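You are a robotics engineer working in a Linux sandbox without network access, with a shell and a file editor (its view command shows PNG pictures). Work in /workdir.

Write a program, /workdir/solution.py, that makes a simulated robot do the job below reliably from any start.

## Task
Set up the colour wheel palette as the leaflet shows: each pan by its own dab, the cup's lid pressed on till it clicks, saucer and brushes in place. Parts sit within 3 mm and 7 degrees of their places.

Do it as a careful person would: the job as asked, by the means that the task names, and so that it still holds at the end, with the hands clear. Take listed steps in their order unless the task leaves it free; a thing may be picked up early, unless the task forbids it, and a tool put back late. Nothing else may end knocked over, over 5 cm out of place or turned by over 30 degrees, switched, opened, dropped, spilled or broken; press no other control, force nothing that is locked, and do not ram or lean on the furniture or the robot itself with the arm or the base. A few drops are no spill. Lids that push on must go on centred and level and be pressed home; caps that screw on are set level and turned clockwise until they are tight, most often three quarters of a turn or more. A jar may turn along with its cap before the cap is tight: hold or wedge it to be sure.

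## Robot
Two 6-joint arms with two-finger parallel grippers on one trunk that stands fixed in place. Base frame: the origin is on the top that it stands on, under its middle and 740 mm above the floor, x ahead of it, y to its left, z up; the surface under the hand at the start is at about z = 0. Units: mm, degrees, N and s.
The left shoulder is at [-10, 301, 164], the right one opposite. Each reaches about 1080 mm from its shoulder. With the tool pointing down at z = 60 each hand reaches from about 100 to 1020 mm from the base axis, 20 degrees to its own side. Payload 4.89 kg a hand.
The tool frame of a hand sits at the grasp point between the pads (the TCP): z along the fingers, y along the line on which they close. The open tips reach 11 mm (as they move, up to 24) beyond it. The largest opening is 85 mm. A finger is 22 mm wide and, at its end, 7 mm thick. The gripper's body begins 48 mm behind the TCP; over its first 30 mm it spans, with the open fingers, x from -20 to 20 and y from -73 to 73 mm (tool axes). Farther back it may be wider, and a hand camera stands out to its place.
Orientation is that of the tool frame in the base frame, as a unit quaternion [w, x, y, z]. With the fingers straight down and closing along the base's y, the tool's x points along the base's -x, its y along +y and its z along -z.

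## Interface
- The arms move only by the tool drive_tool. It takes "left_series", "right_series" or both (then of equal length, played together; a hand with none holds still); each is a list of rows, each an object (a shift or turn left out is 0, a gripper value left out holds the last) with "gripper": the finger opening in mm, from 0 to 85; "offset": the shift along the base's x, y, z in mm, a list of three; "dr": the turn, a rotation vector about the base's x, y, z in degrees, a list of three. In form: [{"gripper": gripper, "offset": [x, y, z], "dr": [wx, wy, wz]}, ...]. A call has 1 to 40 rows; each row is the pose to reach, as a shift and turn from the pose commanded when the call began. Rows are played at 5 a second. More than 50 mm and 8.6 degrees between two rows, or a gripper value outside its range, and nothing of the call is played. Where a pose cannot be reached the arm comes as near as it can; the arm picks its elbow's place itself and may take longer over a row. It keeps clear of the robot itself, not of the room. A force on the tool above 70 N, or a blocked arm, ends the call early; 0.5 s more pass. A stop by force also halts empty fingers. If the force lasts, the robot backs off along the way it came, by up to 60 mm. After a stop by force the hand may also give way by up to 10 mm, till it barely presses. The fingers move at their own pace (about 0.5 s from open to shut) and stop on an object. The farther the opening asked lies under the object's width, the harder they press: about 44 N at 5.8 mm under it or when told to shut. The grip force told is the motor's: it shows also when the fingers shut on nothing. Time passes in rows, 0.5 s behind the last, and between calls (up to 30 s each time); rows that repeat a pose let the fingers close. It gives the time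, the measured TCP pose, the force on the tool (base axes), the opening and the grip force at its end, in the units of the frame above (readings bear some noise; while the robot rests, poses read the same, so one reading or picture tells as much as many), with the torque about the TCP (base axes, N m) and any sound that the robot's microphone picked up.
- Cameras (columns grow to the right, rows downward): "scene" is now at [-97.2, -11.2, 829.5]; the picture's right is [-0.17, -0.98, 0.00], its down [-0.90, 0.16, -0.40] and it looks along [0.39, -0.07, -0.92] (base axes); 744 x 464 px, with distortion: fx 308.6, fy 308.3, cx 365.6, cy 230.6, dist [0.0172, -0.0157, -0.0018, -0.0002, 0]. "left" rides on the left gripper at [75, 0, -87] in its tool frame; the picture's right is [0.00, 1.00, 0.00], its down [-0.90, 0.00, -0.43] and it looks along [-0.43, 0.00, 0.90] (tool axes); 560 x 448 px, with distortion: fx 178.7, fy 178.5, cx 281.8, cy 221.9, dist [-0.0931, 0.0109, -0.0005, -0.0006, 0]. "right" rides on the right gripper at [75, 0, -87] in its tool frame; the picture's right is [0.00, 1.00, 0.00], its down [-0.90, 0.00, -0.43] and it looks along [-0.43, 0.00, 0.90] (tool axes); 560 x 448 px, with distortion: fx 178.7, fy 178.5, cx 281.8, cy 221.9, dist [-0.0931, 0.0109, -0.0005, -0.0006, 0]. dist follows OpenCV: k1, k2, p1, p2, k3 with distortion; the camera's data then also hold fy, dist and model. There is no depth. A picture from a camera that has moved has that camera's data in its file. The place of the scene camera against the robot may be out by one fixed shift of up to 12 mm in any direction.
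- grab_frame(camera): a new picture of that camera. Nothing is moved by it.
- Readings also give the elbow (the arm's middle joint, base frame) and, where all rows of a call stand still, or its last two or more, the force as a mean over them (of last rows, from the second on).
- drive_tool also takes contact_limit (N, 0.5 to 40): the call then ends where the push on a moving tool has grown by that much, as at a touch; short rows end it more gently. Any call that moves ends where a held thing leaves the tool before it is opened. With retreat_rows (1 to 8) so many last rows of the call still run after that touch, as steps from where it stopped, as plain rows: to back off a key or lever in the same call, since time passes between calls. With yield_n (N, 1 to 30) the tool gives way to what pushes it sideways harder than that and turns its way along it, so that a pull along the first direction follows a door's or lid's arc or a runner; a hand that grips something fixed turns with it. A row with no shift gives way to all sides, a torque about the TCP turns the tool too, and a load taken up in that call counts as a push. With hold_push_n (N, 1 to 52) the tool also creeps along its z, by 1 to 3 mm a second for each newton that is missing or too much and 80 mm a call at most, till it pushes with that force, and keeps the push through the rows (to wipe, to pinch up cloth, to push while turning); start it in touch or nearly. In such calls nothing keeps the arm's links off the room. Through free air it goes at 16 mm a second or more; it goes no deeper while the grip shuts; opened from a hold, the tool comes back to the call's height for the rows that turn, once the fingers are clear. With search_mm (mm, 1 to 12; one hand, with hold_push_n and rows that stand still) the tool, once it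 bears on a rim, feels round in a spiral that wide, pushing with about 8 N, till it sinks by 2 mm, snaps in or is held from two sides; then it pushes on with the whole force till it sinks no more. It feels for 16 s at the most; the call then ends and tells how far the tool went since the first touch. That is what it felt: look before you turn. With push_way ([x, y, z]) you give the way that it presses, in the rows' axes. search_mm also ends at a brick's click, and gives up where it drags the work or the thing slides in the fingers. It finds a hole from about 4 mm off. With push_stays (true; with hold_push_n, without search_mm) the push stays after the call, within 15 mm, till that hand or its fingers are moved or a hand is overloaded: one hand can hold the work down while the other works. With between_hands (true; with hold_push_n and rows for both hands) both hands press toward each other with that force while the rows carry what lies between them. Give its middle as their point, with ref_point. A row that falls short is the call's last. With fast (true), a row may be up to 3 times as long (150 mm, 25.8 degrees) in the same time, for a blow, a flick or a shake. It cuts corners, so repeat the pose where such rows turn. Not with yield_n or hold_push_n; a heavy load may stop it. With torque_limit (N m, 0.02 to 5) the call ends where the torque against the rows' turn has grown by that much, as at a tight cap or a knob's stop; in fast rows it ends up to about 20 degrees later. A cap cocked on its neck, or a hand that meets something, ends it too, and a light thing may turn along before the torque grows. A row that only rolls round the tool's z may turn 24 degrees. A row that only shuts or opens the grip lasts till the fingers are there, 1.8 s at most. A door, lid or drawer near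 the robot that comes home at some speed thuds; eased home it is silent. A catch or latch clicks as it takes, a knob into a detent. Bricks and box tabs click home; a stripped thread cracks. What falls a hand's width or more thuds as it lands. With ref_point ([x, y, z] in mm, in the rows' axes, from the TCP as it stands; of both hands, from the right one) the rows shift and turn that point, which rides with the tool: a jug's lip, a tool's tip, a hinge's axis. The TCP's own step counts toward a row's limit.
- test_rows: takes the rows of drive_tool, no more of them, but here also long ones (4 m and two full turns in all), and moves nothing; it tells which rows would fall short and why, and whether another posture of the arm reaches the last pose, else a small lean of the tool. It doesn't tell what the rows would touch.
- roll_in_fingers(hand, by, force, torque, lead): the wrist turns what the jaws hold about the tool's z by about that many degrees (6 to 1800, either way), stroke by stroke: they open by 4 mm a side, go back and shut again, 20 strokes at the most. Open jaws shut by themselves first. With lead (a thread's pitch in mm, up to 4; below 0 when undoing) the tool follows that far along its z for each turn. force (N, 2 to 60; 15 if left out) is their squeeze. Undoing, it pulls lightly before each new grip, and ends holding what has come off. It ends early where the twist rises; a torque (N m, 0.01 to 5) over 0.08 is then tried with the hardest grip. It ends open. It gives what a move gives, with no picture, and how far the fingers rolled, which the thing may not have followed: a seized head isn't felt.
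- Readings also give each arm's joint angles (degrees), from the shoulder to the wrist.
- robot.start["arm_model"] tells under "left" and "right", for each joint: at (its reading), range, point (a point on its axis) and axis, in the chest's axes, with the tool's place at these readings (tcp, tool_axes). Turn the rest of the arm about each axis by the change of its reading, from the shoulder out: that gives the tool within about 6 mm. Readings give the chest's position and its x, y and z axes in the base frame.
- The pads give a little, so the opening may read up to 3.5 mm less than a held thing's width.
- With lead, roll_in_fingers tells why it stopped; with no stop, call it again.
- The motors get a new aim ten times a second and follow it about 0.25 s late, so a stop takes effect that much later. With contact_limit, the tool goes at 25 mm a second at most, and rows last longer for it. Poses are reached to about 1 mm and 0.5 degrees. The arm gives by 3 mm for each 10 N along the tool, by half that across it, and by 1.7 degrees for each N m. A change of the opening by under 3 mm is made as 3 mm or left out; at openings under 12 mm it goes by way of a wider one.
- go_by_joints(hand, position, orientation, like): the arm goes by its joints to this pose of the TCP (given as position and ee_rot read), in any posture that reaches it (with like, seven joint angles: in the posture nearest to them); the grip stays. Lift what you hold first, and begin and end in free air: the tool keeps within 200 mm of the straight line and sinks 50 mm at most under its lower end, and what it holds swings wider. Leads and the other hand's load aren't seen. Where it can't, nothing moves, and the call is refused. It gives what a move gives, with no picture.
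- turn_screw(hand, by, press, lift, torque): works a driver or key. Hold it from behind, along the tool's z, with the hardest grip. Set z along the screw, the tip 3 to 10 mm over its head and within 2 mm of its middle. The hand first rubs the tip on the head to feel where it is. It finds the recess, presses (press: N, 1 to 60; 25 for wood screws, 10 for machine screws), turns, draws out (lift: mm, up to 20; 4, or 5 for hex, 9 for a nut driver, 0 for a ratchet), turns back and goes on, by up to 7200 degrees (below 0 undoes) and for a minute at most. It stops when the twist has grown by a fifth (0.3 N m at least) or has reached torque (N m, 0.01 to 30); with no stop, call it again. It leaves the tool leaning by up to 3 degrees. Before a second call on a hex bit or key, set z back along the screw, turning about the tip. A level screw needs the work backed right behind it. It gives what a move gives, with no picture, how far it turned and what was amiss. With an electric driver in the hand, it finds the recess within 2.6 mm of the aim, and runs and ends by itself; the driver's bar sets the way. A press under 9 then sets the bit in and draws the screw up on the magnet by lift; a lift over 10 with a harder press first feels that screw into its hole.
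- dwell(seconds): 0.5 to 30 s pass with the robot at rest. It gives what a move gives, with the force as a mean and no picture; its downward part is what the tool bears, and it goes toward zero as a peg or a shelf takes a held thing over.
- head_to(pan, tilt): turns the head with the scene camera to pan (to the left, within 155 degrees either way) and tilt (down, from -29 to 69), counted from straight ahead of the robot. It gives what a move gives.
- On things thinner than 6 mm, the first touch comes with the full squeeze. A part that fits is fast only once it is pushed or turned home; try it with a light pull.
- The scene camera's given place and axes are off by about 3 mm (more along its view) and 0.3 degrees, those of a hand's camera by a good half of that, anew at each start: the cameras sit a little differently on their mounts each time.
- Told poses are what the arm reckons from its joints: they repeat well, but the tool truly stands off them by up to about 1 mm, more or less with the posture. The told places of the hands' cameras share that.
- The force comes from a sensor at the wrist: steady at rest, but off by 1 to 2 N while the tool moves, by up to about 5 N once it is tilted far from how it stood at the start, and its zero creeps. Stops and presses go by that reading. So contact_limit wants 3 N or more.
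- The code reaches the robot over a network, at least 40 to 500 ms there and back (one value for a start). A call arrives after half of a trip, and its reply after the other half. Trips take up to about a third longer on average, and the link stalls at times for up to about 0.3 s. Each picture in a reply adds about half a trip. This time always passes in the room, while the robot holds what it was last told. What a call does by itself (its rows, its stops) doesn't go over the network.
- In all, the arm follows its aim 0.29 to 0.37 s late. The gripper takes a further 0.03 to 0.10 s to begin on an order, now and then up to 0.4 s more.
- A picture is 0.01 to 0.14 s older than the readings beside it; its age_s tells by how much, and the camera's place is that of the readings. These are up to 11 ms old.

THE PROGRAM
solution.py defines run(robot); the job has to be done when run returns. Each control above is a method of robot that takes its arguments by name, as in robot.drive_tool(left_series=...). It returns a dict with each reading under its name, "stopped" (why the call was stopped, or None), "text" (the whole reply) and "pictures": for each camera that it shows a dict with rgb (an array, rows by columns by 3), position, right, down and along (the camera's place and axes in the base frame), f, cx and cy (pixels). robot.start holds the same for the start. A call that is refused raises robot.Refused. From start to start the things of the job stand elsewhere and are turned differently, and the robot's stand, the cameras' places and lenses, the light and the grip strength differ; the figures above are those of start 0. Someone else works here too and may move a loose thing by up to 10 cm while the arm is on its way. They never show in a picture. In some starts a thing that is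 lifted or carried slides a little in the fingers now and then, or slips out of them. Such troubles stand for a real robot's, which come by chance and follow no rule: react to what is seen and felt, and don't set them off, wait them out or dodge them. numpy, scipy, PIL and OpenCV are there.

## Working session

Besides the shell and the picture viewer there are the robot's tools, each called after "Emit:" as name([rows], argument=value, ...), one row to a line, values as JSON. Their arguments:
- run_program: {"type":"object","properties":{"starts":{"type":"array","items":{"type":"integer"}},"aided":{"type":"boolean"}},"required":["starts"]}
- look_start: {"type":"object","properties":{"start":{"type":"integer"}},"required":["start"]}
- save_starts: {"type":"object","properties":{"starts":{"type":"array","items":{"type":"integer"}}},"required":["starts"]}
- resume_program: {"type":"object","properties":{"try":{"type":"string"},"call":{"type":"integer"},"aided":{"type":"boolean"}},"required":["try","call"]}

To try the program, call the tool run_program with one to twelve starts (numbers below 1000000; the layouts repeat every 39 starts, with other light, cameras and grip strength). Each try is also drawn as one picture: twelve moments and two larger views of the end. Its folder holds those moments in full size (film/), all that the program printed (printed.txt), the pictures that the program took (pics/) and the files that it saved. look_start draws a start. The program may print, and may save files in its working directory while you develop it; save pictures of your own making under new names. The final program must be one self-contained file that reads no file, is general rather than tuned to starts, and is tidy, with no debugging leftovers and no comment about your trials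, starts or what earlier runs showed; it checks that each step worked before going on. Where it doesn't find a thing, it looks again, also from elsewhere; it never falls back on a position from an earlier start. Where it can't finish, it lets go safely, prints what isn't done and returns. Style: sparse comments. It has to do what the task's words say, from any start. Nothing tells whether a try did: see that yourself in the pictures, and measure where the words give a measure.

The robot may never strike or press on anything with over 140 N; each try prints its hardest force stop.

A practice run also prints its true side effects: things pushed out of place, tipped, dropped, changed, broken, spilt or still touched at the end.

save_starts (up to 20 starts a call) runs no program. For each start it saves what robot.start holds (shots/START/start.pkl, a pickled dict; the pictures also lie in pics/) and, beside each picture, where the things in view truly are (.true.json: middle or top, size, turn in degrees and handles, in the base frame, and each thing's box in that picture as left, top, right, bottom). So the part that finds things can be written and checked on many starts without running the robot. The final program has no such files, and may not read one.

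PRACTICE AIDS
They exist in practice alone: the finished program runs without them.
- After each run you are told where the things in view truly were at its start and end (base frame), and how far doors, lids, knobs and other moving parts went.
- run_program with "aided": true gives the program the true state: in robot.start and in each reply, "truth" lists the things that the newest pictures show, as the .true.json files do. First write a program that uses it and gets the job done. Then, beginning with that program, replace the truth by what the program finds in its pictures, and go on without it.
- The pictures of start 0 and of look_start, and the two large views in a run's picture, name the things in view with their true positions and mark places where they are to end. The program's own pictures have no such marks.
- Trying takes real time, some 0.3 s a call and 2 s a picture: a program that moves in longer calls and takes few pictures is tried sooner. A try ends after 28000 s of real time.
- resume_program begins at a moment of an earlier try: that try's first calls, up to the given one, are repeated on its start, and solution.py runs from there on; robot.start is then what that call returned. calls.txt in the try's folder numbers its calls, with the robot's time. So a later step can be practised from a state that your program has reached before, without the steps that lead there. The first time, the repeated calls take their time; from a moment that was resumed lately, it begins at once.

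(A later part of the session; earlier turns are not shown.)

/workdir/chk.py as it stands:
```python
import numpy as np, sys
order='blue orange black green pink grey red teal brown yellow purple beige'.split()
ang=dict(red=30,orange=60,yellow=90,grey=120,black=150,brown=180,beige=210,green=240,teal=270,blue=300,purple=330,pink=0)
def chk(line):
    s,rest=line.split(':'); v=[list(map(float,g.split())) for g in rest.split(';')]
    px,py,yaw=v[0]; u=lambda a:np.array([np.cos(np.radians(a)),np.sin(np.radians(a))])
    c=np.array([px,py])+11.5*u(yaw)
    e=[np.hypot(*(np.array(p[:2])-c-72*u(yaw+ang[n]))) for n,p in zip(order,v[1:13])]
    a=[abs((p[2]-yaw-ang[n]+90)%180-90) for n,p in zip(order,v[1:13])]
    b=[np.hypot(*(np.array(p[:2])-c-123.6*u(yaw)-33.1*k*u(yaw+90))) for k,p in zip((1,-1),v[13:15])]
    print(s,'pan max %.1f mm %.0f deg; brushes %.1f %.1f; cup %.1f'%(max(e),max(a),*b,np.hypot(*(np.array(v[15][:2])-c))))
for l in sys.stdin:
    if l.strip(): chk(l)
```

```bash
cd /workdir && head -5 runs/069_start39037/calls.txt | cut -c1-250; for d in runs/069*; do echo "== $d $(grep -ci click $d/calls.txt) $(grep -ci thud $d/calls.txt) $(wc -l < $d/calls.txt)"; done; grep -n "click" solution.py; sed -n 1491,1802p solution.py
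```

```text
1 1.3 s drive_tool
2 2.6 s drive_tool
3 2.9 s test_rows
4 6.5 s drive_tool
5 6.8 s test_rows
== runs/069_start39002 0 0 522
== runs/069_start39005 0 0 545
== runs/069_start39006 0 0 533
== runs/069_start39009 0 0 660
== runs/069_start39013 0 0 777
== runs/069_start39016 0 0 626
== runs/069_start39019 0 0 559
== runs/069_start39021 0 0 636
== runs/069_start39027 0 0 546
== runs/069_start39030 0 0 562
== runs/069_start39034 0 0 565
== runs/069_start39037 0 0 640
1153:        self.palette, self.middle_y, self.surveys, self.clicked = None, 0., 0, False
1157:        if self.cup.done and re.search('heard:.*(snap|click)', reply['text']):
1158:            self.clicked = True
1585:            return arm.pose[2, 3] < goal[2, 3] + part.depth * slack or (part is self.lid and self.clicked)
1616:            if self.clicked:
1708:            covered = part is self.cup and self.clicked
1736:        if part is self.lid and not self.clicked:
1738:            raise Trouble('it did not click')
1773:        return not part.done and (part is not self.lid or (self.cup.done and not self.clicked))
    # ------------------------------------------------------------ handling

    def pick(self, part):
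        """Takes the part up; returns the arm, and whether the grip will do to set the part in its place."""
        try:
            arm, grip, *_ = next(self.grip_choices(part))
        except NoWay:
            self.look_closely(part)
            arm, grip, *_ = next(self.grip_choices(part))
        views = self.look_across(arm, part, back(part.pose @ grip, part.above))
        if views:
            self.observe(part, part.views + views)
        for _ in range(4):
            arm, grip, width, direct = self.reach_for(part)
            views.append(arm.look())
            self.observe(part, views if len(views) > 1 else part.views + views)
            shift, turn = arm.off(back(part.pose @ grip, part.above))
            if shift < 4 and turn < 6:
                break
        else:
            part.lost = True
            raise Trouble('the looks at it do not agree')
        part.views, goal = views, part.pose @ grip
        part.tried_grips.append(grip)
        arm.settle(back(goal, part.above - 4))
        arm.line(goal, 6, contact_limit=6)
        if arm.off(goal)[0] > 4.5:
            raise Trouble('the hand stopped short of the grip')
        arm.fingers(width - part.squeeze)
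        if not width - part.squeeze + .7 < arm.reading('opening') < width + 3:
            opening = arm.reading('opening')
            part.missed()
            arm.fingers(max(opening, width) + 10)
            raise Trouble(f'the grip missed ({opening} mm)')
        grip = inverse(part.pose) @ arm.pose
        if isinstance(part, Brush):
            self.holders += part.holder()
        arm.take(part, grip)
        if arm.line(shifted(arm.pose, (part.depth + 22) * UP), 12):
            raise Trouble('stopped while lifting')
        arm.check_hold()
        return arm, direct

    def carry_over(self, arm, part):
        """Brings the part over its place and returns the turn about its axis with which it is to go in."""
        seats = self.seat_poses(arm, part, arm.grip, arm.width)
        costs = [max(7 - room, 0) / 1.5 + abs(arm.coords(T)[3] - arm.coords(arm.pose)[3]) / 90 for room, T in seats]
        for k in [k for k in np.argsort(costs) if seats[k][0] > 1][:5]:
            try:
                arm.travel(shifted(seats[k][1], (part.depth + 22) * UP))
            except NoWay:
                continue
            if arm.reaches(np.array([shifted(seats[k][1], d * UP) for d in (20, 10, 0)])):
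                return frame(R=yawed(part.seat_turns[k]))
        raise NoWay('its place cannot be reached with this grip')

    def measure_in_hand(self, arm, view):
        """Corrects the grip by where the picture shows the held part."""
        part, tool = arm.held, view.tool
        start = tool @ inverse(arm.grip)
        play, swivel, reaches = [4, .5, .7], [.5, 2, .5], NARROW
        if isinstance(part, Brush):
            if angle_between(start[:3, 2], -tool[:3, 2]) < 24:
                return
            play, swivel, reaches = [.3, .3, .3], [.5, 8, .5], (10, *WIDE)

        def prior(T):
            shift = (part.middle(T) - part.middle(start)) @ tool[:3, :3]
            return np.r_[shift / play, rotvec(T[:3, :3] @ start[:3, :3].T) @ tool[:3, :3] / swivel]

        T, backing = part.fit([view], start, reaches, prior)
        if len(backing[0]) > 8 and backing[0].mean() > .45:
            arm.take(part, inverse(T) @ tool)

    def insert(self, arm, part):
        turn = self.carry_over(arm, part)
        view = arm.look()
        if not self.track_palette(arm, view):
            turn = self.carry_over(arm, part)
        for spiral in (4, 8):
            arm.check_hold()
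            self.measure_in_hand(arm, view)
            goal = self.seat(part) @ turn @ arm.grip
            arm.settle(shifted(goal, (part.depth + 6) * UP))
            if self.lower(arm, part, goal, spiral):
                return
            arm.line(shifted(goal, (part.depth + 22) * UP))
            view = arm.look()
            self.place_palette([view], self.palette_coords())
        raise Trouble('it does not go in')

    def lower(self, arm, part, goal, spiral):
        """Lowers the held part by touch; where it bears on a rim, feels round for the way in."""
        def is_in(slack):
            return arm.pose[2, 3] < goal[2, 3] + part.depth * slack or (part is self.lid and self.clicked)

        for force in part.pushes:
            arm.line(shifted(arm.pose, (goal[2, 3] - 4 - arm.pose[2, 3]) * UP), 1.5, contact_limit=force)
            arm.check_hold()
            if is_in(.55 if part is self.lid else .3):
                return True
        arm.drive([{'offset': [0, 0, 0]}] * 2, hold_push_n=8, search_mm=spiral, push_way=[0, 0, -1])
        return is_in(.55)

    def withdraw(self, arm, part):
        """Opens the fingers and backs away from the part; less widely and more slowly beside a neighbour."""
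        tight = arm.clearance(arm.pose, self.blocks(part, deck=False), arm.width + 7, np.zeros((0, 4)))[0] < 3
        arm.let_go(arm.width + (4.5 if tight else 7))
        goal = back(arm.pose, part.above + 4)
        if tight or arm.line(goal, 12, contact_limit=15):
            arm.line(goal, 2.5, contact_limit=15)

    def press_lid(self, arm):
        """Presses on the lid with both fingertips, unless they feel it sitting cocked on the rim."""
        width = 32.
        top = apply(self.seat(self.lid), UP * (self.lid.size[2] + fingertip(width)))
        goal = tool_pose([*top, arm.coords(arm.pose)[3], 0, 0])
        arm.line(shifted(goal, 16 * UP))
        arm.fingers(width)
        arm.line(shifted(goal, -4 * UP), 1.5, contact_limit=4)
        touch = arm.pose
        presses = ((18, 34), (24, 40)) if touch[2, 3] < goal[2, 3] + 5 else ()
        for depth, force in presses:
            arm.line(shifted(touch, -depth * UP), 1., contact_limit=force)
            arm.line(shifted(touch, 2 * UP))
            if self.clicked:
                break
        arm.line(shifted(goal, 20 * UP))
        arm.fingers(65)

    def set_aside(self, arm):
        """Puts the held part down on free table, as nearly upright as the hand can."""
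        part, blocks = arm.held, self.blocks()
        yaw, lean = (a.ravel() for a in np.meshgrid(range(-180, 180, 30), range(-70, 71, 5)))
        lying = frame(R=yawed(yaw) @ rotation(np.outer(lean, [0, 1, 0])) @ DOWN) @ inverse(arm.grip)
        cost = np.array([part.awkward(T) for T in lying]) + abs(lean) / 20
        lying[:, :3, 3] = [-part.middle(T) * [1, 1, 0] - part.lowest(T) * UP + T[:3, 3] for T in lying]
        spots = [np.array([x, self.middle_y + arm.side * y, 0]) for x in (490, 540) for y in (430, 390)]
        for spot in sorted(spots, key=lambda p: -min(block_distance(p, blocks), 70))[:3]:
            tools = shifted(lying, spot) @ arm.grip
            room = arm.clearance(shifted(tools, 7 * UP), blocks, arm.width + 7, np.zeros((0, 4)))
            total = cost + np.maximum(14 - room, 0) / 4 + norm(rotvec(tools[:, :3, :3] @ arm.pose[:3, :3].T)) / 90
            for k in [k for k in np.argsort(total) if room[k] > 3.5][:4]:
                try:
                    arm.travel(shifted(tools[k], 22 * UP))
                except NoWay:
                    continue
                arm.line(shifted(tools[k], -4 * UP), 1.5, contact_limit=4)
                if arm.pose[2, 3] > tools[k][2, 3] + 11:  # it has met another thing
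                    arm.line(shifted(arm.pose, 25 * UP))
                    break
                self.withdraw(arm, part)
                part.pose = part.levelled(part.pose)
                part.pose = shifted(part.pose, (spot[2] - part.lowest(part.pose)) * UP)
                return
        raise Trouble('there is nowhere to put it down')

    def at_seat(self, part, view):
        """A quick check: does this one view agree closely with the part being in its place?"""
        seat = self.seat(part)
        T, backing = part.fit([view], seat, NARROW, lambda T: np.r_[T[2, 3] - seat[2, 3], T[:2, 2] * 50] * 3)
        return (len(backing[0]) > 8 and backing[0].mean() > .5 and norm((T - seat)[:2, 3]) < part.play / 2
                and part.twist(T, seat) < 4 and part.recognised([view], T, seat))

    def examine(self, part, views):
        """Measures the part near its place from several sides, and notes whether it is in it."""
        seat = self.seat(part)
        T, backing = part.measure(views, seat)
        x, y, z = part.middle(T) - part.middle(seat)
        part.lost = not (np.nanmax(np.r_[backing, 0]) > .33 and part.recognised(views, T, seat) and z > -5)
        on_rim = part.tilt(T) > 11 or z + part.tilt(T) / 5 > part.play + .3
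        part.done = (not part.lost and not on_rim and norm([x, y, max(z, z / -2)]) < part.play
                     and part.twist(T, seat) < 7)
        part.pose, part.views = (seat if part.done or part.lost else T), list(views)

    def confirm(self, arm, part):
        """Checks from two sides, and in doubt from a third, that the part is in its place."""
        views = [arm.look()]
        for _ in range(2):
            part.pose = self.seat(part)
            views += self.look_across(arm, part, *(view.tool for view in views))
            self.place_palette(views, self.palette_coords())
            self.examine(part, views)
            if part.done:
                return

    def inspect(self, part):
        """Checks the part's place from close by; one camera alone can't declare it gone or no longer in place."""
        was_done, part.pose = part.done, self.seat(part)
        for arm in self.arms_for(part):
            self.park(arm.other)
            if self.look_across(arm, part, arm.pose):
                self.confirm(arm, part)
                if part.done or not (part.lost or was_done):
                    return

    def compare_pans(self, views):
        """Judges the paints in the wells against each other, and notes pans that are clearly in another's well."""
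        pans = [part for part in self.parts if isinstance(part, Pan) and part.done]
        looks = [pan.looks(views, self.seat(pan)) for pan in pans]
        costs = np.array([[min(mismatch(seen, pan.paint, .27), 5) ** 2 for pan in pans] for seen in looks], ndmin=2)
        costs = np.where(np.eye(len(pans)), costs - 2, np.where(costs < 7, costs, 999))
        for well, k in zip(*linear_sum_assignment(costs)):
            if well != k:
                pans[k].found(self.seat(pans[well]), views)
                pans[k].done = False

    def review(self):
        """Looks all placed parts over once more."""
        arm = min(self.arms, key=lambda arm: norm((arm.pose - self.palette)[:2, 3]))
        self.park(arm.other)
        views = self.circle_palette(arm)
        if views:
            self.track_palette(arm, views[-1])
            self.place_palette(views, self.palette_coords())
            self.compare_pans(views)
        for part in self.parts:
            covered = part is self.cup and self.clicked
            if part.done and not covered and not any(self.at_seat(part, view) for view in views):
                self.inspect(part)

    def in_the_way(self, part):
        """Loose parts that lie where this one is to go."""
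        points = apply(self.seat(part), part.balls[:, :3])
        return [other for other in self.parts if not (other is part or other.lost or other.done)
                and block_distance(points, other.blocks()).min() < 0]

    def place(self, part):
        """One try at bringing the part to its place, or a step nearer to it."""
        if part.lost:
            self.search(part)
        if part is not self.lid and norm(part.middle(part.pose) - part.middle(self.seat(part))) < 5:
            self.inspect(part)
        if part.done or part.lost:
            return
        for other in self.in_the_way(part):
            self.set_aside(self.pick(other)[0])
        arm, direct = self.pick(part)
        if not direct:
            return self.set_aside(arm)
        self.insert(arm, part)
        self.withdraw(arm, part)
        if part is self.lid:
            self.press_lid(arm)
        self.confirm(arm, part)
        if part is self.lid and not self.clicked:
            part.done = False
            raise Trouble('it did not click')

    def put_down(self, arm):
        try:
            self.set_aside(arm)
        except Trouble:
            if arm.held:
                height = arm.held.lowest(arm.pose @ inverse(arm.grip))
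                arm.line(shifted(arm.pose, -(height + 3) * UP), 6, contact_limit=5)
                self.withdraw(arm, arm.held)

    def recover(self):
        """After a failed step: puts down what is held and gets the fingers clear."""
        for arm in self.arms:
            try:
                if arm.holds():
                    self.put_down(arm)
                elif arm.held:
                    arm.held.lost = True
                    arm.let_go(arm.width + 7)
                if arm.pose[2, 3] < 110:
                    arm.line(back(arm.pose, 40), contact_limit=15)
            except Trouble as trouble:
                print(f'{arm.name} hand: {trouble}')

    def attempt(self, what, step, *args):
        """Runs the step; returns what went wrong in it, if anything did."""
        try:
            step(*args)
        except (Trouble, ValueError, IndexError, cv2.error) as trouble:
            print(f'{what}: {trouble}')
            self.recover()
            return trouble

    def wants_work(self, part):
        return not part.done and (part is not self.lid or (self.cup.done and not self.clicked))

    def persist(self, part):
        """Keeps trying to place the part, unless it turns out twice that it cannot be found or reached."""
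        dead_ends = 0
        for _ in range(7):
            if self.wants_work(part) and dead_ends < 2:
                dead_ends += isinstance(self.attempt(part.name, self.place, part), NoWay)

    def work(self):
        self.find_palette()
        self.rise()
        for variant in range(3):
            if not self.attempt('survey', self.survey, self.arms, variant):
                break
        for _ in range(3):
            for part in self.parts:
                self.persist(part)
            self.attempt('last look', self.review)
            if not any(self.wants_work(part) for part in self.parts):
                break
        for arm in self.arms:
            self.attempt(arm.name + ' hand', self.park, arm)


def run(robot):
    job = Job(robot)
    job.attempt('stopped', job.work)
    undone = [part.name for part in job.parts if not part.done]
    print('Not done: ' + ', '.join(undone) if undone else 'Everything is in its place.')
```

Emit:
run_program(starts=[42900,42903,42907,42911,42914,42918,42923,42926,42931,42935], aided=false)

```text
start 42900: the program ran to its end; ended at 742 s after 566 calls; force stops 0; side effects: none; picture: runs/070_start42900/film.png
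truly, at the start (base frame, mm): colour wheel palette middle [226.0, -9.0, 18.0], turned -1.0 degrees; blue paint pan middle [203.0, 404.0, 12.0], turned 172.0 degrees; orange paint pan middle [178.0, 287.0, 12.0], turned -69.0 degrees; black paint pan middle [188.0, 211.0, 14.0], turned -74.0 degrees; green paint pan middle [260.0, 332.0, 14.0], turned -49.0 degrees; pink paint pan middle [314.0, 292.0, 14.0], turned -154.0 degrees; grey paint pan middle [307.0, 163.0, 8.0], turned -5.0 degrees; red paint pan middle [215.0, -206.0, 11.0], turned 0.0 degrees; yellow paint pan middle [301.0, -208.0, 12.0], turned 101.0 degrees; purple paint pan middle [246.0, -331.0, 14.0], turned -68.0 degrees; beige paint pan middle [293.0, -437.0, 11.0], turned 168.0 degrees; wash brush middle [362.0, -332.0, 76.0], turned -90.0 degrees; quill brush middle [362.0, -394.0, 76.0], turned -90.0 degrees; water cup middle [412.0, 261.0, 27.0], turned -38.0 degrees; glazed saucer middle [376.0, -267.0, 15.0], turned 77.0 degrees; splash lid middle [376.0, 356.0, 12.0], turned -171.0 degrees
truly, at the end (base frame, mm): colour wheel palette middle [227.0, -12.0, 18.0], turned 0.0 degrees; blue paint pan middle [275.0, -75.0, 17.0], turned 120.0 degrees; orange paint pan middle [276.0, 50.0, 17.0], turned -120.0 degrees; black paint pan middle [177.0, 24.0, 17.0], turned -30.0 degrees; green paint pan middle [203.0, -75.0, 17.0], turned 60.0 degrees; pink paint pan middle [311.0, -12.0, 17.0], turned 180.0 degrees; grey paint pan middle [203.0, 50.0, 17.0], turned -60.0 degrees; red paint pan middle [301.0, 24.0, 17.0], turned 30.0 degrees; teal paint pan middle [239.0, -85.0, 17.0], turned -91.0 degrees; brown paint pan middle [167.0, -13.0, 17.0], turned 0.0 degrees; yellow paint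 pan middle [239.0, 60.0, 17.0], turned 90.0 degrees; purple paint pan middle [301.0, -49.0, 17.0], turned -30.0 degrees; beige paint pan middle [177.0, -49.0, 17.0], turned -150.0 degrees; wash brush middle [363.0, 21.0, 79.0], turned -89.0 degrees; quill brush middle [363.0, -46.0, 79.0], turned -90.0 degrees; water cup middle [239.0, -13.0, 31.0], turned -36.0 degrees
Everything is in its place.

start 42903: the program ran to its end; ended at 1026 s after 549 calls; force stops 0; side effects: none; picture: runs/070_start42903/film.png
truly, at the start (base frame, mm): colour wheel palette middle [328.0, -28.0, 18.0], turned -91.0 degrees; blue paint pan middle [180.0, 338.0, 14.0], turned -143.0 degrees; orange paint pan middle [192.0, 254.0, 14.0], turned -139.0 degrees; black paint pan middle [236.0, 182.0, 14.0], turned 126.0 degrees; green paint pan middle [276.0, 374.0, 14.0], turned -56.0 degrees; pink paint pan middle [282.0, 282.0, 14.0], turned 4.0 degrees; grey paint pan middle [289.0, 214.0, 14.0], turned 9.0 degrees; red paint pan middle [185.0, -229.0, 14.0], turned -121.0 degrees; teal paint pan middle [214.0, -324.0, 14.0], turned -8.0 degrees; brown paint pan middle [219.0, -392.0, 14.0], turned 6.0 degrees; yellow paint pan middle [243.0, -277.0, 14.0], turned -10.0 degrees; purple paint pan middle [299.0, -329.0, 14.0], turned 76.0 degrees; beige paint pan middle [278.0, -430.0, 13.0], turned 100.0 degrees; wash brush middle [360.0, -327.0, 76.0], turned -86.0 degrees; quill brush middle [364.0, -389.0, 76.0], turned -86.0 degrees; water cup middle [365.0, 255.0, 28.0], turned -105.0 degrees
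truly, at the end (base frame, mm): colour wheel palette middle [327.0, -29.0, 18.0], turned -90.0 degrees; blue paint pan middle [265.0, -77.0, 17.0], turned 31.0 degrees; orange paint pan middle [390.0, -77.0, 17.0], turned 150.0 degrees; black paint pan middle [363.0, 21.0, 17.0], turned 60.0 degrees; green paint pan middle [265.0, -5.0, 17.0], turned -30.0 degrees; pink paint pan middle [327.0, -113.0, 17.0], turned -90.0 degrees; grey paint pan middle [389.0, -5.0, 17.0], turned 30.0 degrees; red paint pan middle [364.0, -102.0, 17.0], turned -59.0 degrees; teal paint pan middle [256.0, -41.0, 17.0], turned 0.0 degrees; brown paint pan middle [326.0, 31.0, 17.0], turned -89.0 degrees; yellow paint pan middle [400.0, -40.0, 17.0], turned 0.0 degrees; purple paint pan middle [292.0, -103.0, 17.0], turned 60.0 degrees; beige paint pan middle [291.0, 21.0, 17.0], turned -59.0 degrees; wash brush middle [362.0, -165.0, 79.0], turned -94.0 degrees; quill brush middle [295.0, -165.0, 79.0], turned -96.0 degrees; water cup middle [327.0, -41.0, 31.0], turned -116.0 degrees
Everything is in its place.

start 42907: the program ran to its end; ended at 813 s after 611 calls; force stops 0; side effects: none; picture: runs/070_start42907/film.png
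truly, at the start (base frame, mm): colour wheel palette middle [302.0, -20.0, 18.0], turned -90.0 degrees; blue paint pan middle [207.0, 335.0, 14.0], turned 178.0 degrees; orange paint pan middle [247.0, 283.0, 14.0], turned 2.0 degrees; black paint pan middle [214.0, 223.0, 14.0], turned 9.0 degrees; green paint pan middle [292.0, 401.0, 12.0], turned -124.0 degrees; pink paint pan middle [332.0, 275.0, 14.0], turned 74.0 degrees; grey paint pan middle [284.0, 219.0, 14.0], turned 0.0 degrees; red paint pan middle [217.0, -252.0, 14.0], turned 1.0 degrees; yellow paint pan middle [308.0, -246.0, 14.0], turned 67.0 degrees; purple paint pan middle [240.0, -316.0, 14.0], turned 25.0 degrees; beige paint pan middle [287.0, -388.0, 14.0], turned 11.0 degrees; wash brush middle [362.0, -332.0, 76.0], turned -90.0 degrees; quill brush middle [362.0, -394.0, 76.0], turned -90.0 degrees; water cup middle [369.0, 184.0, 28.0], turned -57.0 degrees; glazed saucer middle [392.0, -220.0, 15.0], turned -66.0 degrees; splash lid middle [357.0, 400.0, 10.0], turned 168.0 degrees
truly, at the end (base frame, mm): colour wheel palette middle [302.0, -20.0, 18.0], turned -90.0 degrees; blue paint pan middle [239.0, -68.0, 17.0], turned -150.0 degrees; orange paint pan middle [364.0, -68.0, 17.0], turned -30.0 degrees; black paint pan middle [338.0, 30.0, 17.0], turned -120.0 degrees; green paint pan middle [239.0, 4.0, 17.0], turned 150.0 degrees; pink paint pan middle [302.0, -104.0, 17.0], turned -90.0 degrees; grey paint pan middle [365.0, 5.0, 17.0], turned 30.0 degrees; red paint pan middle [338.0, -95.0, 17.0], turned 119.0 degrees; teal paint pan middle [230.0, -32.0, 17.0], turned 0.0 degrees; brown paint pan middle [302.0, 40.0, 17.0], turned -91.0 degrees; yellow paint pan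 middle [374.0, -32.0, 17.0], turned 0.0 degrees; purple paint pan middle [266.0, -94.0, 17.0], turned 60.0 degrees; beige paint pan middle [266.0, 31.0, 17.0], turned 120.0 degrees; wash brush middle [336.0, -156.0, 79.0], turned -80.0 degrees; quill brush middle [269.0, -155.0, 79.0], turned -100.0 degrees; water cup middle [301.0, -32.0, 31.0], turned -66.0 degrees
blue pan: it is not where it was
Everything is in its place.

start 42911: the program ran to its end; ended at 668 s after 530 calls; force stops 0; side effects: none; picture: runs/070_start42911/film.png
truly, at the start (base frame, mm): colour wheel palette middle [318.0, -109.0, 18.0], turned -89.0 degrees; blue paint pan middle [207.0, 282.0, 14.0], turned 152.0 degrees; orange paint pan middle [215.0, 186.0, 14.0], turned 2.0 degrees; black paint pan middle [229.0, 102.0, 14.0], turned -67.0 degrees; green paint pan middle [266.0, 231.0, 14.0], turned 162.0 degrees; pink paint pan middle [285.0, 186.0, 14.0], turned -1.0 degrees; grey paint pan middle [285.0, 118.0, 14.0], turned 4.0 degrees; red paint pan middle [246.0, -305.0, 11.0], turned 170.0 degrees; teal paint pan middle [211.0, -449.0, 14.0], turned 112.0 degrees; brown paint pan middle [173.0, -509.0, 12.0], turned -14.0 degrees; yellow paint pan middle [287.0, -352.0, 14.0], turned -8.0 degrees; purple paint pan middle [301.0, -405.0, 14.0], turned -144.0 degrees; beige paint pan middle [326.0, -510.0, 14.0], turned -113.0 degrees; wash brush middle [362.0, -432.0, 76.0], turned -90.0 degrees; quill brush middle [362.0, -494.0, 76.0], turned -90.0 degrees; water cup middle [395.0, 170.0, 28.0], turned 46.0 degrees
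truly, at the end (base frame, mm): colour wheel palette middle [318.0, -109.0, 18.0], turned -89.0 degrees; blue paint pan middle [257.0, -158.0, 17.0], turned -149.0 degrees; orange paint pan middle [381.0, -155.0, 17.0], turned -29.0 degrees; black paint pan middle [353.0, -58.0, 17.0], turned -118.0 degrees; green paint pan middle [255.0, -86.0, 17.0], turned 151.0 degrees; pink paint pan middle [320.0, -193.0, 17.0], turned -89.0 degrees; grey paint pan middle [380.0, -83.0, 17.0], turned 31.0 degrees; red paint pan middle [356.0, -182.0, 17.0], turned 121.0 degrees; teal paint pan middle [246.0, -122.0, 17.0], turned -179.0 degrees; brown paint pan middle [317.0, -48.0, 17.0], turned -88.0 degrees; yellow paint pan middle [390.0, -119.0, 17.0], turned 1.0 degrees; purple paint pan middle [284.0, -184.0, 17.0], turned -119.0 degrees; beige paint pan middle [282.0, -59.0, 17.0], turned -59.0 degrees; wash brush middle [354.0, -243.0, 79.0], turned -99.0 degrees; quill brush middle [289.0, -245.0, 79.0], turned -99.0 degrees; water cup middle [318.0, -121.0, 31.0], turned 37.0 degrees
Everything is in its place.

start 42914: the program ran to its end; ended at 768 s after 559 calls; force stops 0; side effects: none; picture: runs/070_start42914/film.png
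truly, at the start (base frame, mm): colour wheel palette middle [316.0, -13.0, 18.0], turned -86.0 degrees; blue paint pan middle [206.0, 312.0, 14.0], turned 16.0 degrees; orange paint pan middle [209.0, 273.0, 14.0], turned 5.0 degrees; black paint pan middle [200.0, 209.0, 14.0], turned 51.0 degrees; green paint pan middle [297.0, 396.0, 11.0], turned 93.0 degrees; pink paint pan middle [262.0, 289.0, 14.0], turned 91.0 degrees; grey paint pan middle [254.0, 182.0, 14.0], turned -168.0 degrees; red paint pan middle [173.0, -264.0, 12.0], turned 48.0 degrees; brown paint pan middle [228.0, -414.0, 14.0], turned -156.0 degrees; yellow paint pan middle [257.0, -287.0, 14.0], turned -127.0 degrees; purple paint pan middle [248.0, -362.0, 14.0], turned 32.0 degrees; beige paint pan middle [340.0, -438.0, 11.0], turned -38.0 degrees; wash brush middle [362.0, -332.0, 76.0], turned -90.0 degrees; quill brush middle [362.0, -394.0, 76.0], turned -90.0 degrees; water cup middle [350.0, 235.0, 28.0], turned -138.0 degrees; glazed saucer middle [392.0, -263.0, 15.0], turned 115.0 degrees
truly, at the end (base frame, mm): colour wheel palette middle [315.0, -14.0, 18.0], turned -86.0 degrees; blue paint pan middle [256.0, -66.0, 17.0], turned -146.0 degrees; orange paint pan middle [381.0, -57.0, 17.0], turned -26.0 degrees; black paint pan middle [348.0, 39.0, 17.0], turned 64.0 degrees; green paint pan middle [251.0, 6.0, 17.0], turned 154.0 degrees; pink paint pan middle [322.0, -98.0, 17.0], turned 94.0 degrees; grey paint pan middle [376.0, 14.0, 17.0], turned -146.0 degrees; red paint pan middle [356.0, -85.0, 17.0], turned 124.0 degrees; teal paint pan middle [245.0, -30.0, 17.0], turned -177.0 degrees; brown paint pan middle [312.0, 46.0, 17.0], turned 94.0 degrees; yellow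 paint pan middle [389.0, -20.0, 17.0], turned -176.0 degrees; purple paint pan middle [285.0, -90.0, 17.0], turned 65.0 degrees; beige paint pan middle [276.0, 34.0, 17.0], turned -56.0 degrees; wash brush middle [358.0, -146.0, 79.0], turned -95.0 degrees; quill brush middle [292.0, -151.0, 79.0], turned -96.0 degrees; water cup middle [316.0, -26.0, 31.0], turned -141.0 degrees
black pan: the grip missed (29.2 mm)
Everything is in its place.

start 42918: the program ran to its end; ended at 961 s after 682 calls; force stops 0; side effects: none; picture: runs/070_start42918/film.png
truly, at the start (base frame, mm): colour wheel palette middle [261.0, 6.0, 18.0], turned -5.0 degrees; blue paint pan middle [191.0, 328.0, 14.0], turned 172.0 degrees; orange paint pan middle [214.0, 275.0, 14.0], turned 5.0 degrees; black paint pan middle [243.0, 224.0, 14.0], turned -84.0 degrees; green paint pan middle [270.0, 388.0, 13.0], turned 93.0 degrees; pink paint pan middle [268.0, 317.0, 14.0], turned 79.0 degrees; grey paint pan middle [330.0, 170.0, 12.0], turned -177.0 degrees; red paint pan middle [182.0, -229.0, 11.0], turned -140.0 degrees; teal paint pan middle [246.0, -297.0, 14.0], turned -69.0 degrees; yellow paint pan middle [315.0, -255.0, 14.0], turned 39.0 degrees; purple paint pan middle [335.0, -326.0, 14.0], turned 83.0 degrees; beige paint pan middle [353.0, -430.0, 11.0], turned 176.0 degrees; wash brush middle [373.0, -326.0, 76.0], turned -91.0 degrees; quill brush middle [372.0, -388.0, 76.0], turned -91.0 degrees; water cup middle [379.0, 253.0, 28.0], turned 99.0 degrees; glazed saucer middle [387.0, -230.0, 15.0], turned 120.0 degrees
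truly, at the end (base frame, mm): colour wheel palette middle [259.0, 5.0, 18.0], turned -5.0 degrees; blue paint pan middle [300.0, -61.0, 17.0], turned 115.0 degrees; orange paint pan middle [312.0, 63.0, 17.0], turned -126.0 degrees; black paint pan middle [212.0, 46.0, 17.0], turned -36.0 degrees; green paint pan middle [229.0, -55.0, 17.0], turned 54.0 degrees; pink paint pan middle [342.0, -3.0, 17.0], turned -5.0 degrees; grey paint pan middle [240.0, 70.0, 17.0], turned 114.0 degrees; red paint pan middle [335.0, 34.0, 17.0], turned -155.0 degrees; teal paint pan middle [263.0, -68.0, 17.0], turned -95.0 degrees; brown paint pan middle [199.0, 11.0, 17.0], turned -6.0 degrees; yellow paint pan middle [278.0, 76.0, 17.0], turned 84.0 degrees; purple paint pan middle [329.0, -37.0, 17.0], turned 145.0 degrees; beige paint pan middle [205.0, -25.0, 17.0], turned -156.0 degrees; wash brush middle [397.0, 26.0, 79.0], turned -95.0 degrees; quill brush middle [391.0, -41.0, 79.0], turned -36.0 degrees; water cup middle [271.0, 4.0, 31.0], turned 72.0 degrees
pink pan: the looks at it do not agree
pink pan: it does not go in
Everything is in its place.

start 42923: the program ran to its end; ended at 967 s after 595 calls; force stops 0; side effects: none; picture: runs/070_start42923/film.png
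truly, at the start (base frame, mm): colour wheel palette middle [311.0, -19.0, 18.0], turned -90.0 degrees; blue paint pan middle [195.0, 349.0, 14.0], turned -71.0 degrees; orange paint pan middle [203.0, 284.0, 14.0], turned -68.0 degrees; black paint pan middle [175.0, 221.0, 12.0], turned -22.0 degrees; green paint pan middle [284.0, 363.0, 14.0], turned -148.0 degrees; pink paint pan middle [258.0, 273.0, 14.0], turned 133.0 degrees; grey paint pan middle [286.0, 200.0, 14.0], turned 0.0 degrees; red paint pan middle [204.0, -218.0, 14.0], turned 59.0 degrees; teal paint pan middle [217.0, -320.0, 14.0], turned -12.0 degrees; brown paint pan middle [217.0, -371.0, 14.0], turned 162.0 degrees; yellow paint pan middle [267.0, -241.0, 14.0], turned 109.0 degrees; purple paint pan middle [315.0, -313.0, 14.0], turned 146.0 degrees; beige paint pan middle [321.0, -428.0, 13.0], turned 52.0 degrees; wash brush middle [362.0, -332.0, 76.0], turned -90.0 degrees; quill brush middle [362.0, -394.0, 76.0], turned -90.0 degrees; water cup middle [349.0, 216.0, 28.0], turned 13.0 degrees
truly, at the end (base frame, mm): colour wheel palette middle [312.0, -20.0, 18.0], turned -91.0 degrees; blue paint pan middle [249.0, -67.0, 17.0], turned 28.0 degrees; orange paint pan middle [373.0, -68.0, 17.0], turned -31.0 degrees; black paint pan middle [348.0, 30.0, 17.0], turned -121.0 degrees; green paint pan middle [250.0, 6.0, 17.0], turned 149.0 degrees; pink paint pan middle [310.0, -103.0, 17.0], turned 89.0 degrees; grey paint pan middle [375.0, 3.0, 17.0], turned 29.0 degrees; red paint pan middle [347.0, -94.0, 17.0], turned -61.0 degrees; teal paint pan middle [240.0, -30.0, 17.0], turned -1.0 degrees; brown paint pan middle [315.0, 40.0, 20.0], turned -91.0 degrees; yellow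 paint pan middle [383.0, -32.0, 17.0], turned 179.0 degrees; purple paint pan middle [275.0, -93.0, 17.0], turned -121.0 degrees; beige paint pan middle [276.0, 31.0, 17.0], turned 119.0 degrees; wash brush middle [342.0, -156.0, 79.0], turned -82.0 degrees; quill brush middle [277.0, -154.0, 79.0], turned -82.0 degrees; water cup middle [311.0, -32.0, 31.0], turned 22.0 degrees
grey pan: it is not where it was
Everything is in its place.

start 42926: the program ran to its end; ended at 935 s after 581 calls; force stops 0; side effects: none; picture: runs/070_start42926/film.png
truly, at the start (base frame, mm): colour wheel palette middle [248.0, 1.0, 18.0], turned -88.0 degrees; blue paint pan middle [181.0, 378.0, 14.0], turned -122.0 degrees; orange paint pan middle [201.0, 265.0, 14.0], turned 138.0 degrees; black paint pan middle [232.0, 207.0, 14.0], turned 152.0 degrees; green paint pan middle [305.0, 389.0, 14.0], turned -96.0 degrees; pink paint pan middle [276.0, 269.0, 14.0], turned -128.0 degrees; grey paint pan middle [288.0, 208.0, 14.0], turned -138.0 degrees; red paint pan middle [231.0, -214.0, 12.0], turned -170.0 degrees; brown paint pan middle [235.0, -431.0, 14.0], turned -165.0 degrees; yellow paint pan middle [291.0, -260.0, 14.0], turned -8.0 degrees; purple paint pan middle [277.0, -311.0, 14.0], turned 96.0 degrees; beige paint pan middle [283.0, -424.0, 14.0], turned -78.0 degrees; wash brush middle [365.0, -340.0, 76.0], turned -90.0 degrees; quill brush middle [365.0, -402.0, 76.0], turned -90.0 degrees; water cup middle [381.0, 249.0, 28.0], turned -40.0 degrees; glazed saucer middle [359.0, -229.0, 15.0], turned -166.0 degrees
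truly, at the end (base frame, mm): colour wheel palette middle [247.0, 2.0, 18.0], turned -88.0 degrees; blue paint pan middle [187.0, -49.0, 17.0], turned -148.0 degrees; orange paint pan middle [311.0, -43.0, 17.0], turned 152.0 degrees; black paint pan middle [281.0, 54.0, 17.0], turned 62.0 degrees; green paint pan middle [184.0, 24.0, 17.0], turned -27.0 degrees; pink paint pan middle [251.0, -82.0, 17.0], turned -87.0 degrees; grey paint pan middle [309.0, 29.0, 17.0], turned -148.0 degrees; red paint pan middle [286.0, -71.0, 17.0], turned -58.0 degrees; teal paint pan middle [176.0, -13.0, 17.0], turned -177.0 degrees; brown paint pan middle [245.0, 62.0, 17.0], turned 93.0 degrees; yellow paint pan middle [320.0, -7.0, 17.0], turned 2.0 degrees; purple paint pan middle [215.0, -74.0, 17.0], turned 63.0 degrees; beige paint pan middle [209.0, 50.0, 17.0], turned -58.0 degrees; wash brush middle [286.0, -132.0, 79.0], turned -108.0 degrees; quill brush middle [219.0, -135.0, 79.0], turned -98.0 degrees; water cup middle [247.0, -10.0, 31.0], turned -43.0 degrees
Everything is in its place.

start 42931: the program ran to its end; ended at 722 s after 544 calls; force stops 0; side effects: none; picture: runs/070_start42931/film.png
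truly, at the start (base frame, mm): colour wheel palette middle [301.0, -16.0, 18.0], turned -90.0 degrees; blue paint pan middle [226.0, 338.0, 14.0], turned 130.0 degrees; orange paint pan middle [220.0, 285.0, 14.0], turned -3.0 degrees; black paint pan middle [215.0, 217.0, 14.0], turned 7.0 degrees; green paint pan middle [291.0, 397.0, 12.0], turned -103.0 degrees; pink paint pan middle [290.0, 279.0, 14.0], turned -6.0 degrees; grey paint pan middle [284.0, 212.0, 14.0], turned -1.0 degrees; red paint pan middle [182.0, -227.0, 14.0], turned -114.0 degrees; teal paint pan middle [227.0, -291.0, 14.0], turned 101.0 degrees; brown paint pan middle [210.0, -415.0, 14.0], turned 41.0 degrees; yellow paint pan middle [280.0, -252.0, 14.0], turned -13.0 degrees; purple paint pan middle [273.0, -320.0, 14.0], turned -14.0 degrees; beige paint pan middle [285.0, -365.0, 14.0], turned 162.0 degrees; wash brush middle [347.0, -338.0, 76.0], turned -95.0 degrees; quill brush middle [341.0, -400.0, 76.0], turned -95.0 degrees; water cup middle [388.0, 220.0, 28.0], turned 54.0 degrees
truly, at the end (base frame, mm): colour wheel palette middle [301.0, -16.0, 18.0], turned -90.0 degrees; blue paint pan middle [239.0, -63.0, 17.0], turned 30.0 degrees; orange paint pan middle [363.0, -64.0, 17.0], turned -31.0 degrees; black paint pan middle [338.0, 35.0, 17.0], turned -120.0 degrees; green paint pan middle [239.0, 9.0, 17.0], turned 150.0 degrees; pink paint pan middle [300.0, -99.0, 17.0], turned -90.0 degrees; grey paint pan middle [364.0, 8.0, 17.0], turned 30.0 degrees; red paint pan middle [337.0, -89.0, 17.0], turned -60.0 degrees; teal paint pan middle [229.0, -27.0, 17.0], turned 180.0 degrees; brown paint pan middle [302.0, 44.0, 17.0], turned 90.0 degrees; yellow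 paint pan middle [373.0, -28.0, 17.0], turned 0.0 degrees; purple paint pan middle [265.0, -89.0, 17.0], turned 60.0 degrees; beige paint pan middle [265.0, 35.0, 17.0], turned -60.0 degrees; wash brush middle [334.0, -151.0, 79.0], turned -86.0 degrees; quill brush middle [268.0, -152.0, 79.0], turned -45.0 degrees; water cup middle [301.0, -27.0, 31.0], turned 23.0 degrees
teal pan: the hand stopped short of the grip
Everything is in its place.

start 42935: the program ran to its end; ended at 1058 s after 646 calls; force stops 0; side effects: none; picture: runs/070_start42935/film.png
truly, at the start (base frame, mm): colour wheel palette middle [302.0, -20.0, 18.0], turned -90.0 degrees; blue paint pan middle [214.0, 371.0, 14.0], turned 2.0 degrees; orange paint pan middle [240.0, 293.0, 14.0], turned 11.0 degrees; black paint pan middle [174.0, 208.0, 12.0], turned -141.0 degrees; green paint pan middle [316.0, 388.0, 13.0], turned 41.0 degrees; pink paint pan middle [321.0, 281.0, 14.0], turned 84.0 degrees; grey paint pan middle [264.0, 177.0, 14.0], turned 44.0 degrees; red paint pan middle [212.0, -208.0, 12.0], turned 118.0 degrees; teal paint pan middle [178.0, -340.0, 13.0], turned -54.0 degrees; brown paint pan middle [179.0, -437.0, 12.0], turned -139.0 degrees; yellow paint pan middle [287.0, -252.0, 14.0], turned -8.0 degrees; purple paint pan middle [237.0, -360.0, 14.0], turned -19.0 degrees; beige paint pan middle [287.0, -438.0, 12.0], turned -57.0 degrees; wash brush middle [362.0, -332.0, 76.0], turned -90.0 degrees; quill brush middle [362.0, -394.0, 76.0], turned -90.0 degrees; water cup middle [412.0, 217.0, 26.0], turned -81.0 degrees
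truly, at the end (base frame, mm): colour wheel palette middle [301.0, -22.0, 18.0], turned -91.0 degrees; blue paint pan middle [238.0, -69.0, 17.0], turned -150.0 degrees; orange paint pan middle [363.0, -70.0, 17.0], turned -31.0 degrees; black paint pan middle [339.0, 28.0, 17.0], turned -121.0 degrees; green paint pan middle [239.0, 3.0, 17.0], turned 149.0 degrees; pink paint pan middle [300.0, -106.0, 17.0], turned 89.0 degrees; grey paint pan middle [364.0, 1.0, 17.0], turned 29.0 degrees; red paint pan middle [336.0, -96.0, 17.0], turned 119.0 degrees; teal paint pan middle [229.0, -33.0, 17.0], turned -1.0 degrees; brown paint pan middle [302.0, 38.0, 17.0], turned 89.0 degrees; yellow paint pan middle [373.0, -35.0, 17.0], turned 0.0 degrees; purple paint pan middle [264.0, -96.0, 17.0], turned 58.0 degrees; beige paint pan middle [265.0, 29.0, 17.0], turned 119.0 degrees; wash brush middle [332.0, -157.0, 79.0], turned -80.0 degrees; quill brush middle [267.0, -157.0, 79.0], turned -81.0 degrees; water cup middle [301.0, -34.0, 31.0], turned -71.0 degrees
beige pan: it is not where it was
brown pan: stopped while lifting
brown pan: stopped while lifting
brown pan: stopped in row 8 (right hand): the held thing left the tool; the commanded pose is now the measured one
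Everything is in its place.
```

```bash
cd /workdir && python3 chk.py <<'E'
42900: 227 -12 0;275 -75 120;276 50 -120;177 24 -30;203 -75 60;311 -12 180;203 50 -60;301 24 30;239 -85 -91;167 -13 0;239 60 90;301 -49 -30;177 -49 -150;363 21;363 -46;239 -13
42903: 327 -29 -90;265 -77 31;390 -77 150;363 21 60;265 -5 -30;327 -113 -90;389 -5 30;364 -102 -59;256 -41 0;326 31 -89;400 -40 0;292 -103 60;291 21 -59;362 -165;295 -165;327 -41
42907: 302 -20 -90;239 -68 -150;364 -68 -30;338 30 -120;239 4 150;302 -104 -90;365 5 30;338 -95 119;230 -32 0;302 40 -91;374 -32 0;266 -94 60;266 31 120;336 -156;269 -155;301 -32
42911: 318 -109 -89;257 -158 -149;381 -155 -29;353 -58 -118;255 -86 151;320 -193 -89;380 -83 31;356 -182 121;246 -122 -179;317 -48 -88;390 -119 1;284 -184 -119;282 -59 -59;354 -243;289 -245;318 -121
42914: 315 -14 -86;256 -66 -146;381 -57 -26;348 39 64;251 6 154;322 -98 94;376 14 -146;356 -85 124;245 -30 -177;312 46 94;389 -20 -176;285 -90 65;276 34 -56;358 -146;292 -151;316 -26
42918: 259 5 -5;300 -61 115;312 63 -126;212 46 -36;229 -55 54;342 -3 -5;240 70 114;335 34 -155;263 -68 -95;199 11 -6;278 76 84;329 -37 145;205 -25 -156;397 26;391 -41;271 4
42923: 312 -20 -91;249 -67 28;373 -68 -31;348 30 -121;250 6 149;310 -103 89;375 3 29;347 -94 -61;240 -30 -1;315 40 -91;383 -32 179;275 -93 -121;276 31 119;342 -156;277 -154;311 -32
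42926: 247 2 -88;187 -49 -148;311 -43 152;281 54 62;184 24 -27;251 -82 -87;309 29 -148;286 -71 -58;176 -13 -177;245 62 93;320 -7 2;215 -74 63;209 50 -58;286 -132;219 -135;247 -10
42931: 301 -16 -90;239 -63 30;363 -64 -31;338 35 -120;239 9 150;300 -99 -90;364 8 30;337 -89 -60;229 -27 180;302 44 90;373 -28 0;265 -89 60;265 35 -60;334 -151;268 -152;301 -27
42935: 301 -22 -91;238 -69 -150;363 -70 -31;339 28 -121;239 3 149;300 -106 89;364 1 29;336 -96 119;229 -33 -1;302 38 89;373 -35 0;264 -96 58;265 29 119;332 -157;267 -157;301 -34
E
python3 endm.py 070; ls runs/070_start42923/pics | grep png | tail -40; cat story.py endm.py
```

```text
42900 pan max 1.5 mm 1 deg; brushes 0.9 1.3; cup 1.1
42903 pan max 1.3 mm 1 deg; brushes 2.1 1.4; cup 0.5
42907 pan max 1.1 mm 1 deg; brushes 1.3 0.1; cup 1.1
42911 pan max 0.9 mm 1 deg; brushes 0.7 1.8; cup 0.5
42914 pan max 1.4 mm 1 deg; brushes 0.7 0.6; cup 0.6
42918 pan max 1.4 mm 1 deg; brushes 0.6 1.3; cup 0.5
42923 pan max 2.0 mm 1 deg; brushes 0.8 0.7; cup 0.9
42926 pan max 1.7 mm 1 deg; brushes 1.2 0.9; cup 0.6
42931 pan max 1.1 mm 1 deg; brushes 0.1 0.9; cup 0.5
42935 pan max 1.1 mm 1 deg; brushes 0.7 1.5; cup 0.5
426_left.png
435_left.png
442_left.png
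450_left.png
453_left.png
458_right.png
463_right.png
472_right.png
475_right.png
485_right.png
488_right.png
494_left.png
499_left.png
508_left.png
513_left.png
516_left.png
519_left.png
524_left.png
528_left.png
536_left.png
550_left.png
553_left.png
559_right.png
564_right.png
572_right.png
578_right.png
581_right.png
584_right.png
589_right.png
597_right.png
603_right.png
608_right.png
612_right.png
617_right.png
626_right.png
631_right.png
636_right.png
640_right.png
643_right.png
646_right.png
import sys,glob,os,json,cv2,numpy as np
d=sys.argv[1]; a,b=int(sys.argv[2]),int(sys.argv[3]); cols=int(sys.argv[4]) if len(sys.argv)>4 else 8
fs=sorted([os.path.basename(f)[:-4] for f in glob.glob(d+'/pics/*.png')],key=lambda f:int(f.split('_')[0]))[3:]
calls=[l.split() for l in open(d+'/calls.txt')]; g=[c for c in calls if c[3]=='grab_frame']
w=1400//cols; ims=[]
for k,(f,c) in enumerate(zip(fs,g)):
    if a<=int(c[0])<=b:
        im=cv2.resize(cv2.imread(f'{d}/pics/{f}.png')[60:330,130:430],(w,w*9//10),interpolation=cv2.INTER_AREA)
        cv2.putText(im,f'{c[0]}{f.split("_")[1][0]} p{f.split("_")[0]}',(2,14),0,.5,(0,0,255),2); ims.append(im)
while len(ims)%cols: ims.append(ims[0]*0)
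cv2.imwrite('tmp/m.png',np.vstack([np.hstack(ims[i:i+cols]) for i in range(0,len(ims),cols)]))
import sys,glob,cv2,numpy as np,os,json
sys.path.insert(0,'/workdir')
import solution as S
tiles=[]
for d in sorted(glob.glob(f'runs/{sys.argv[1]}_start*')):
    fs=sorted(glob.glob(d+'/pics/*.png'),key=lambda f:int(os.path.basename(f).split('_')[0]))[::-1]
    for f in fs[:30]:
        j=json.load(open(f[:-4]+'.json'))
        if j['position'][2]>280: break
    im=cv2.imread(f)
    im=cv2.resize(im[0:300,130:430],(360,360),interpolation=cv2.INTER_CUBIC)
    cv2.putText(im,d.split('start')[1],(5,25),0,.8,(0,0,255),2); tiles.append(im)
while len(tiles)%4: tiles.append(np.zeros_like(tiles[0]))
cv2.imwrite('tmp/endm.png',np.vstack([np.hstack(tiles[i:i+4]) for i in range(0,len(tiles),4)]))
```

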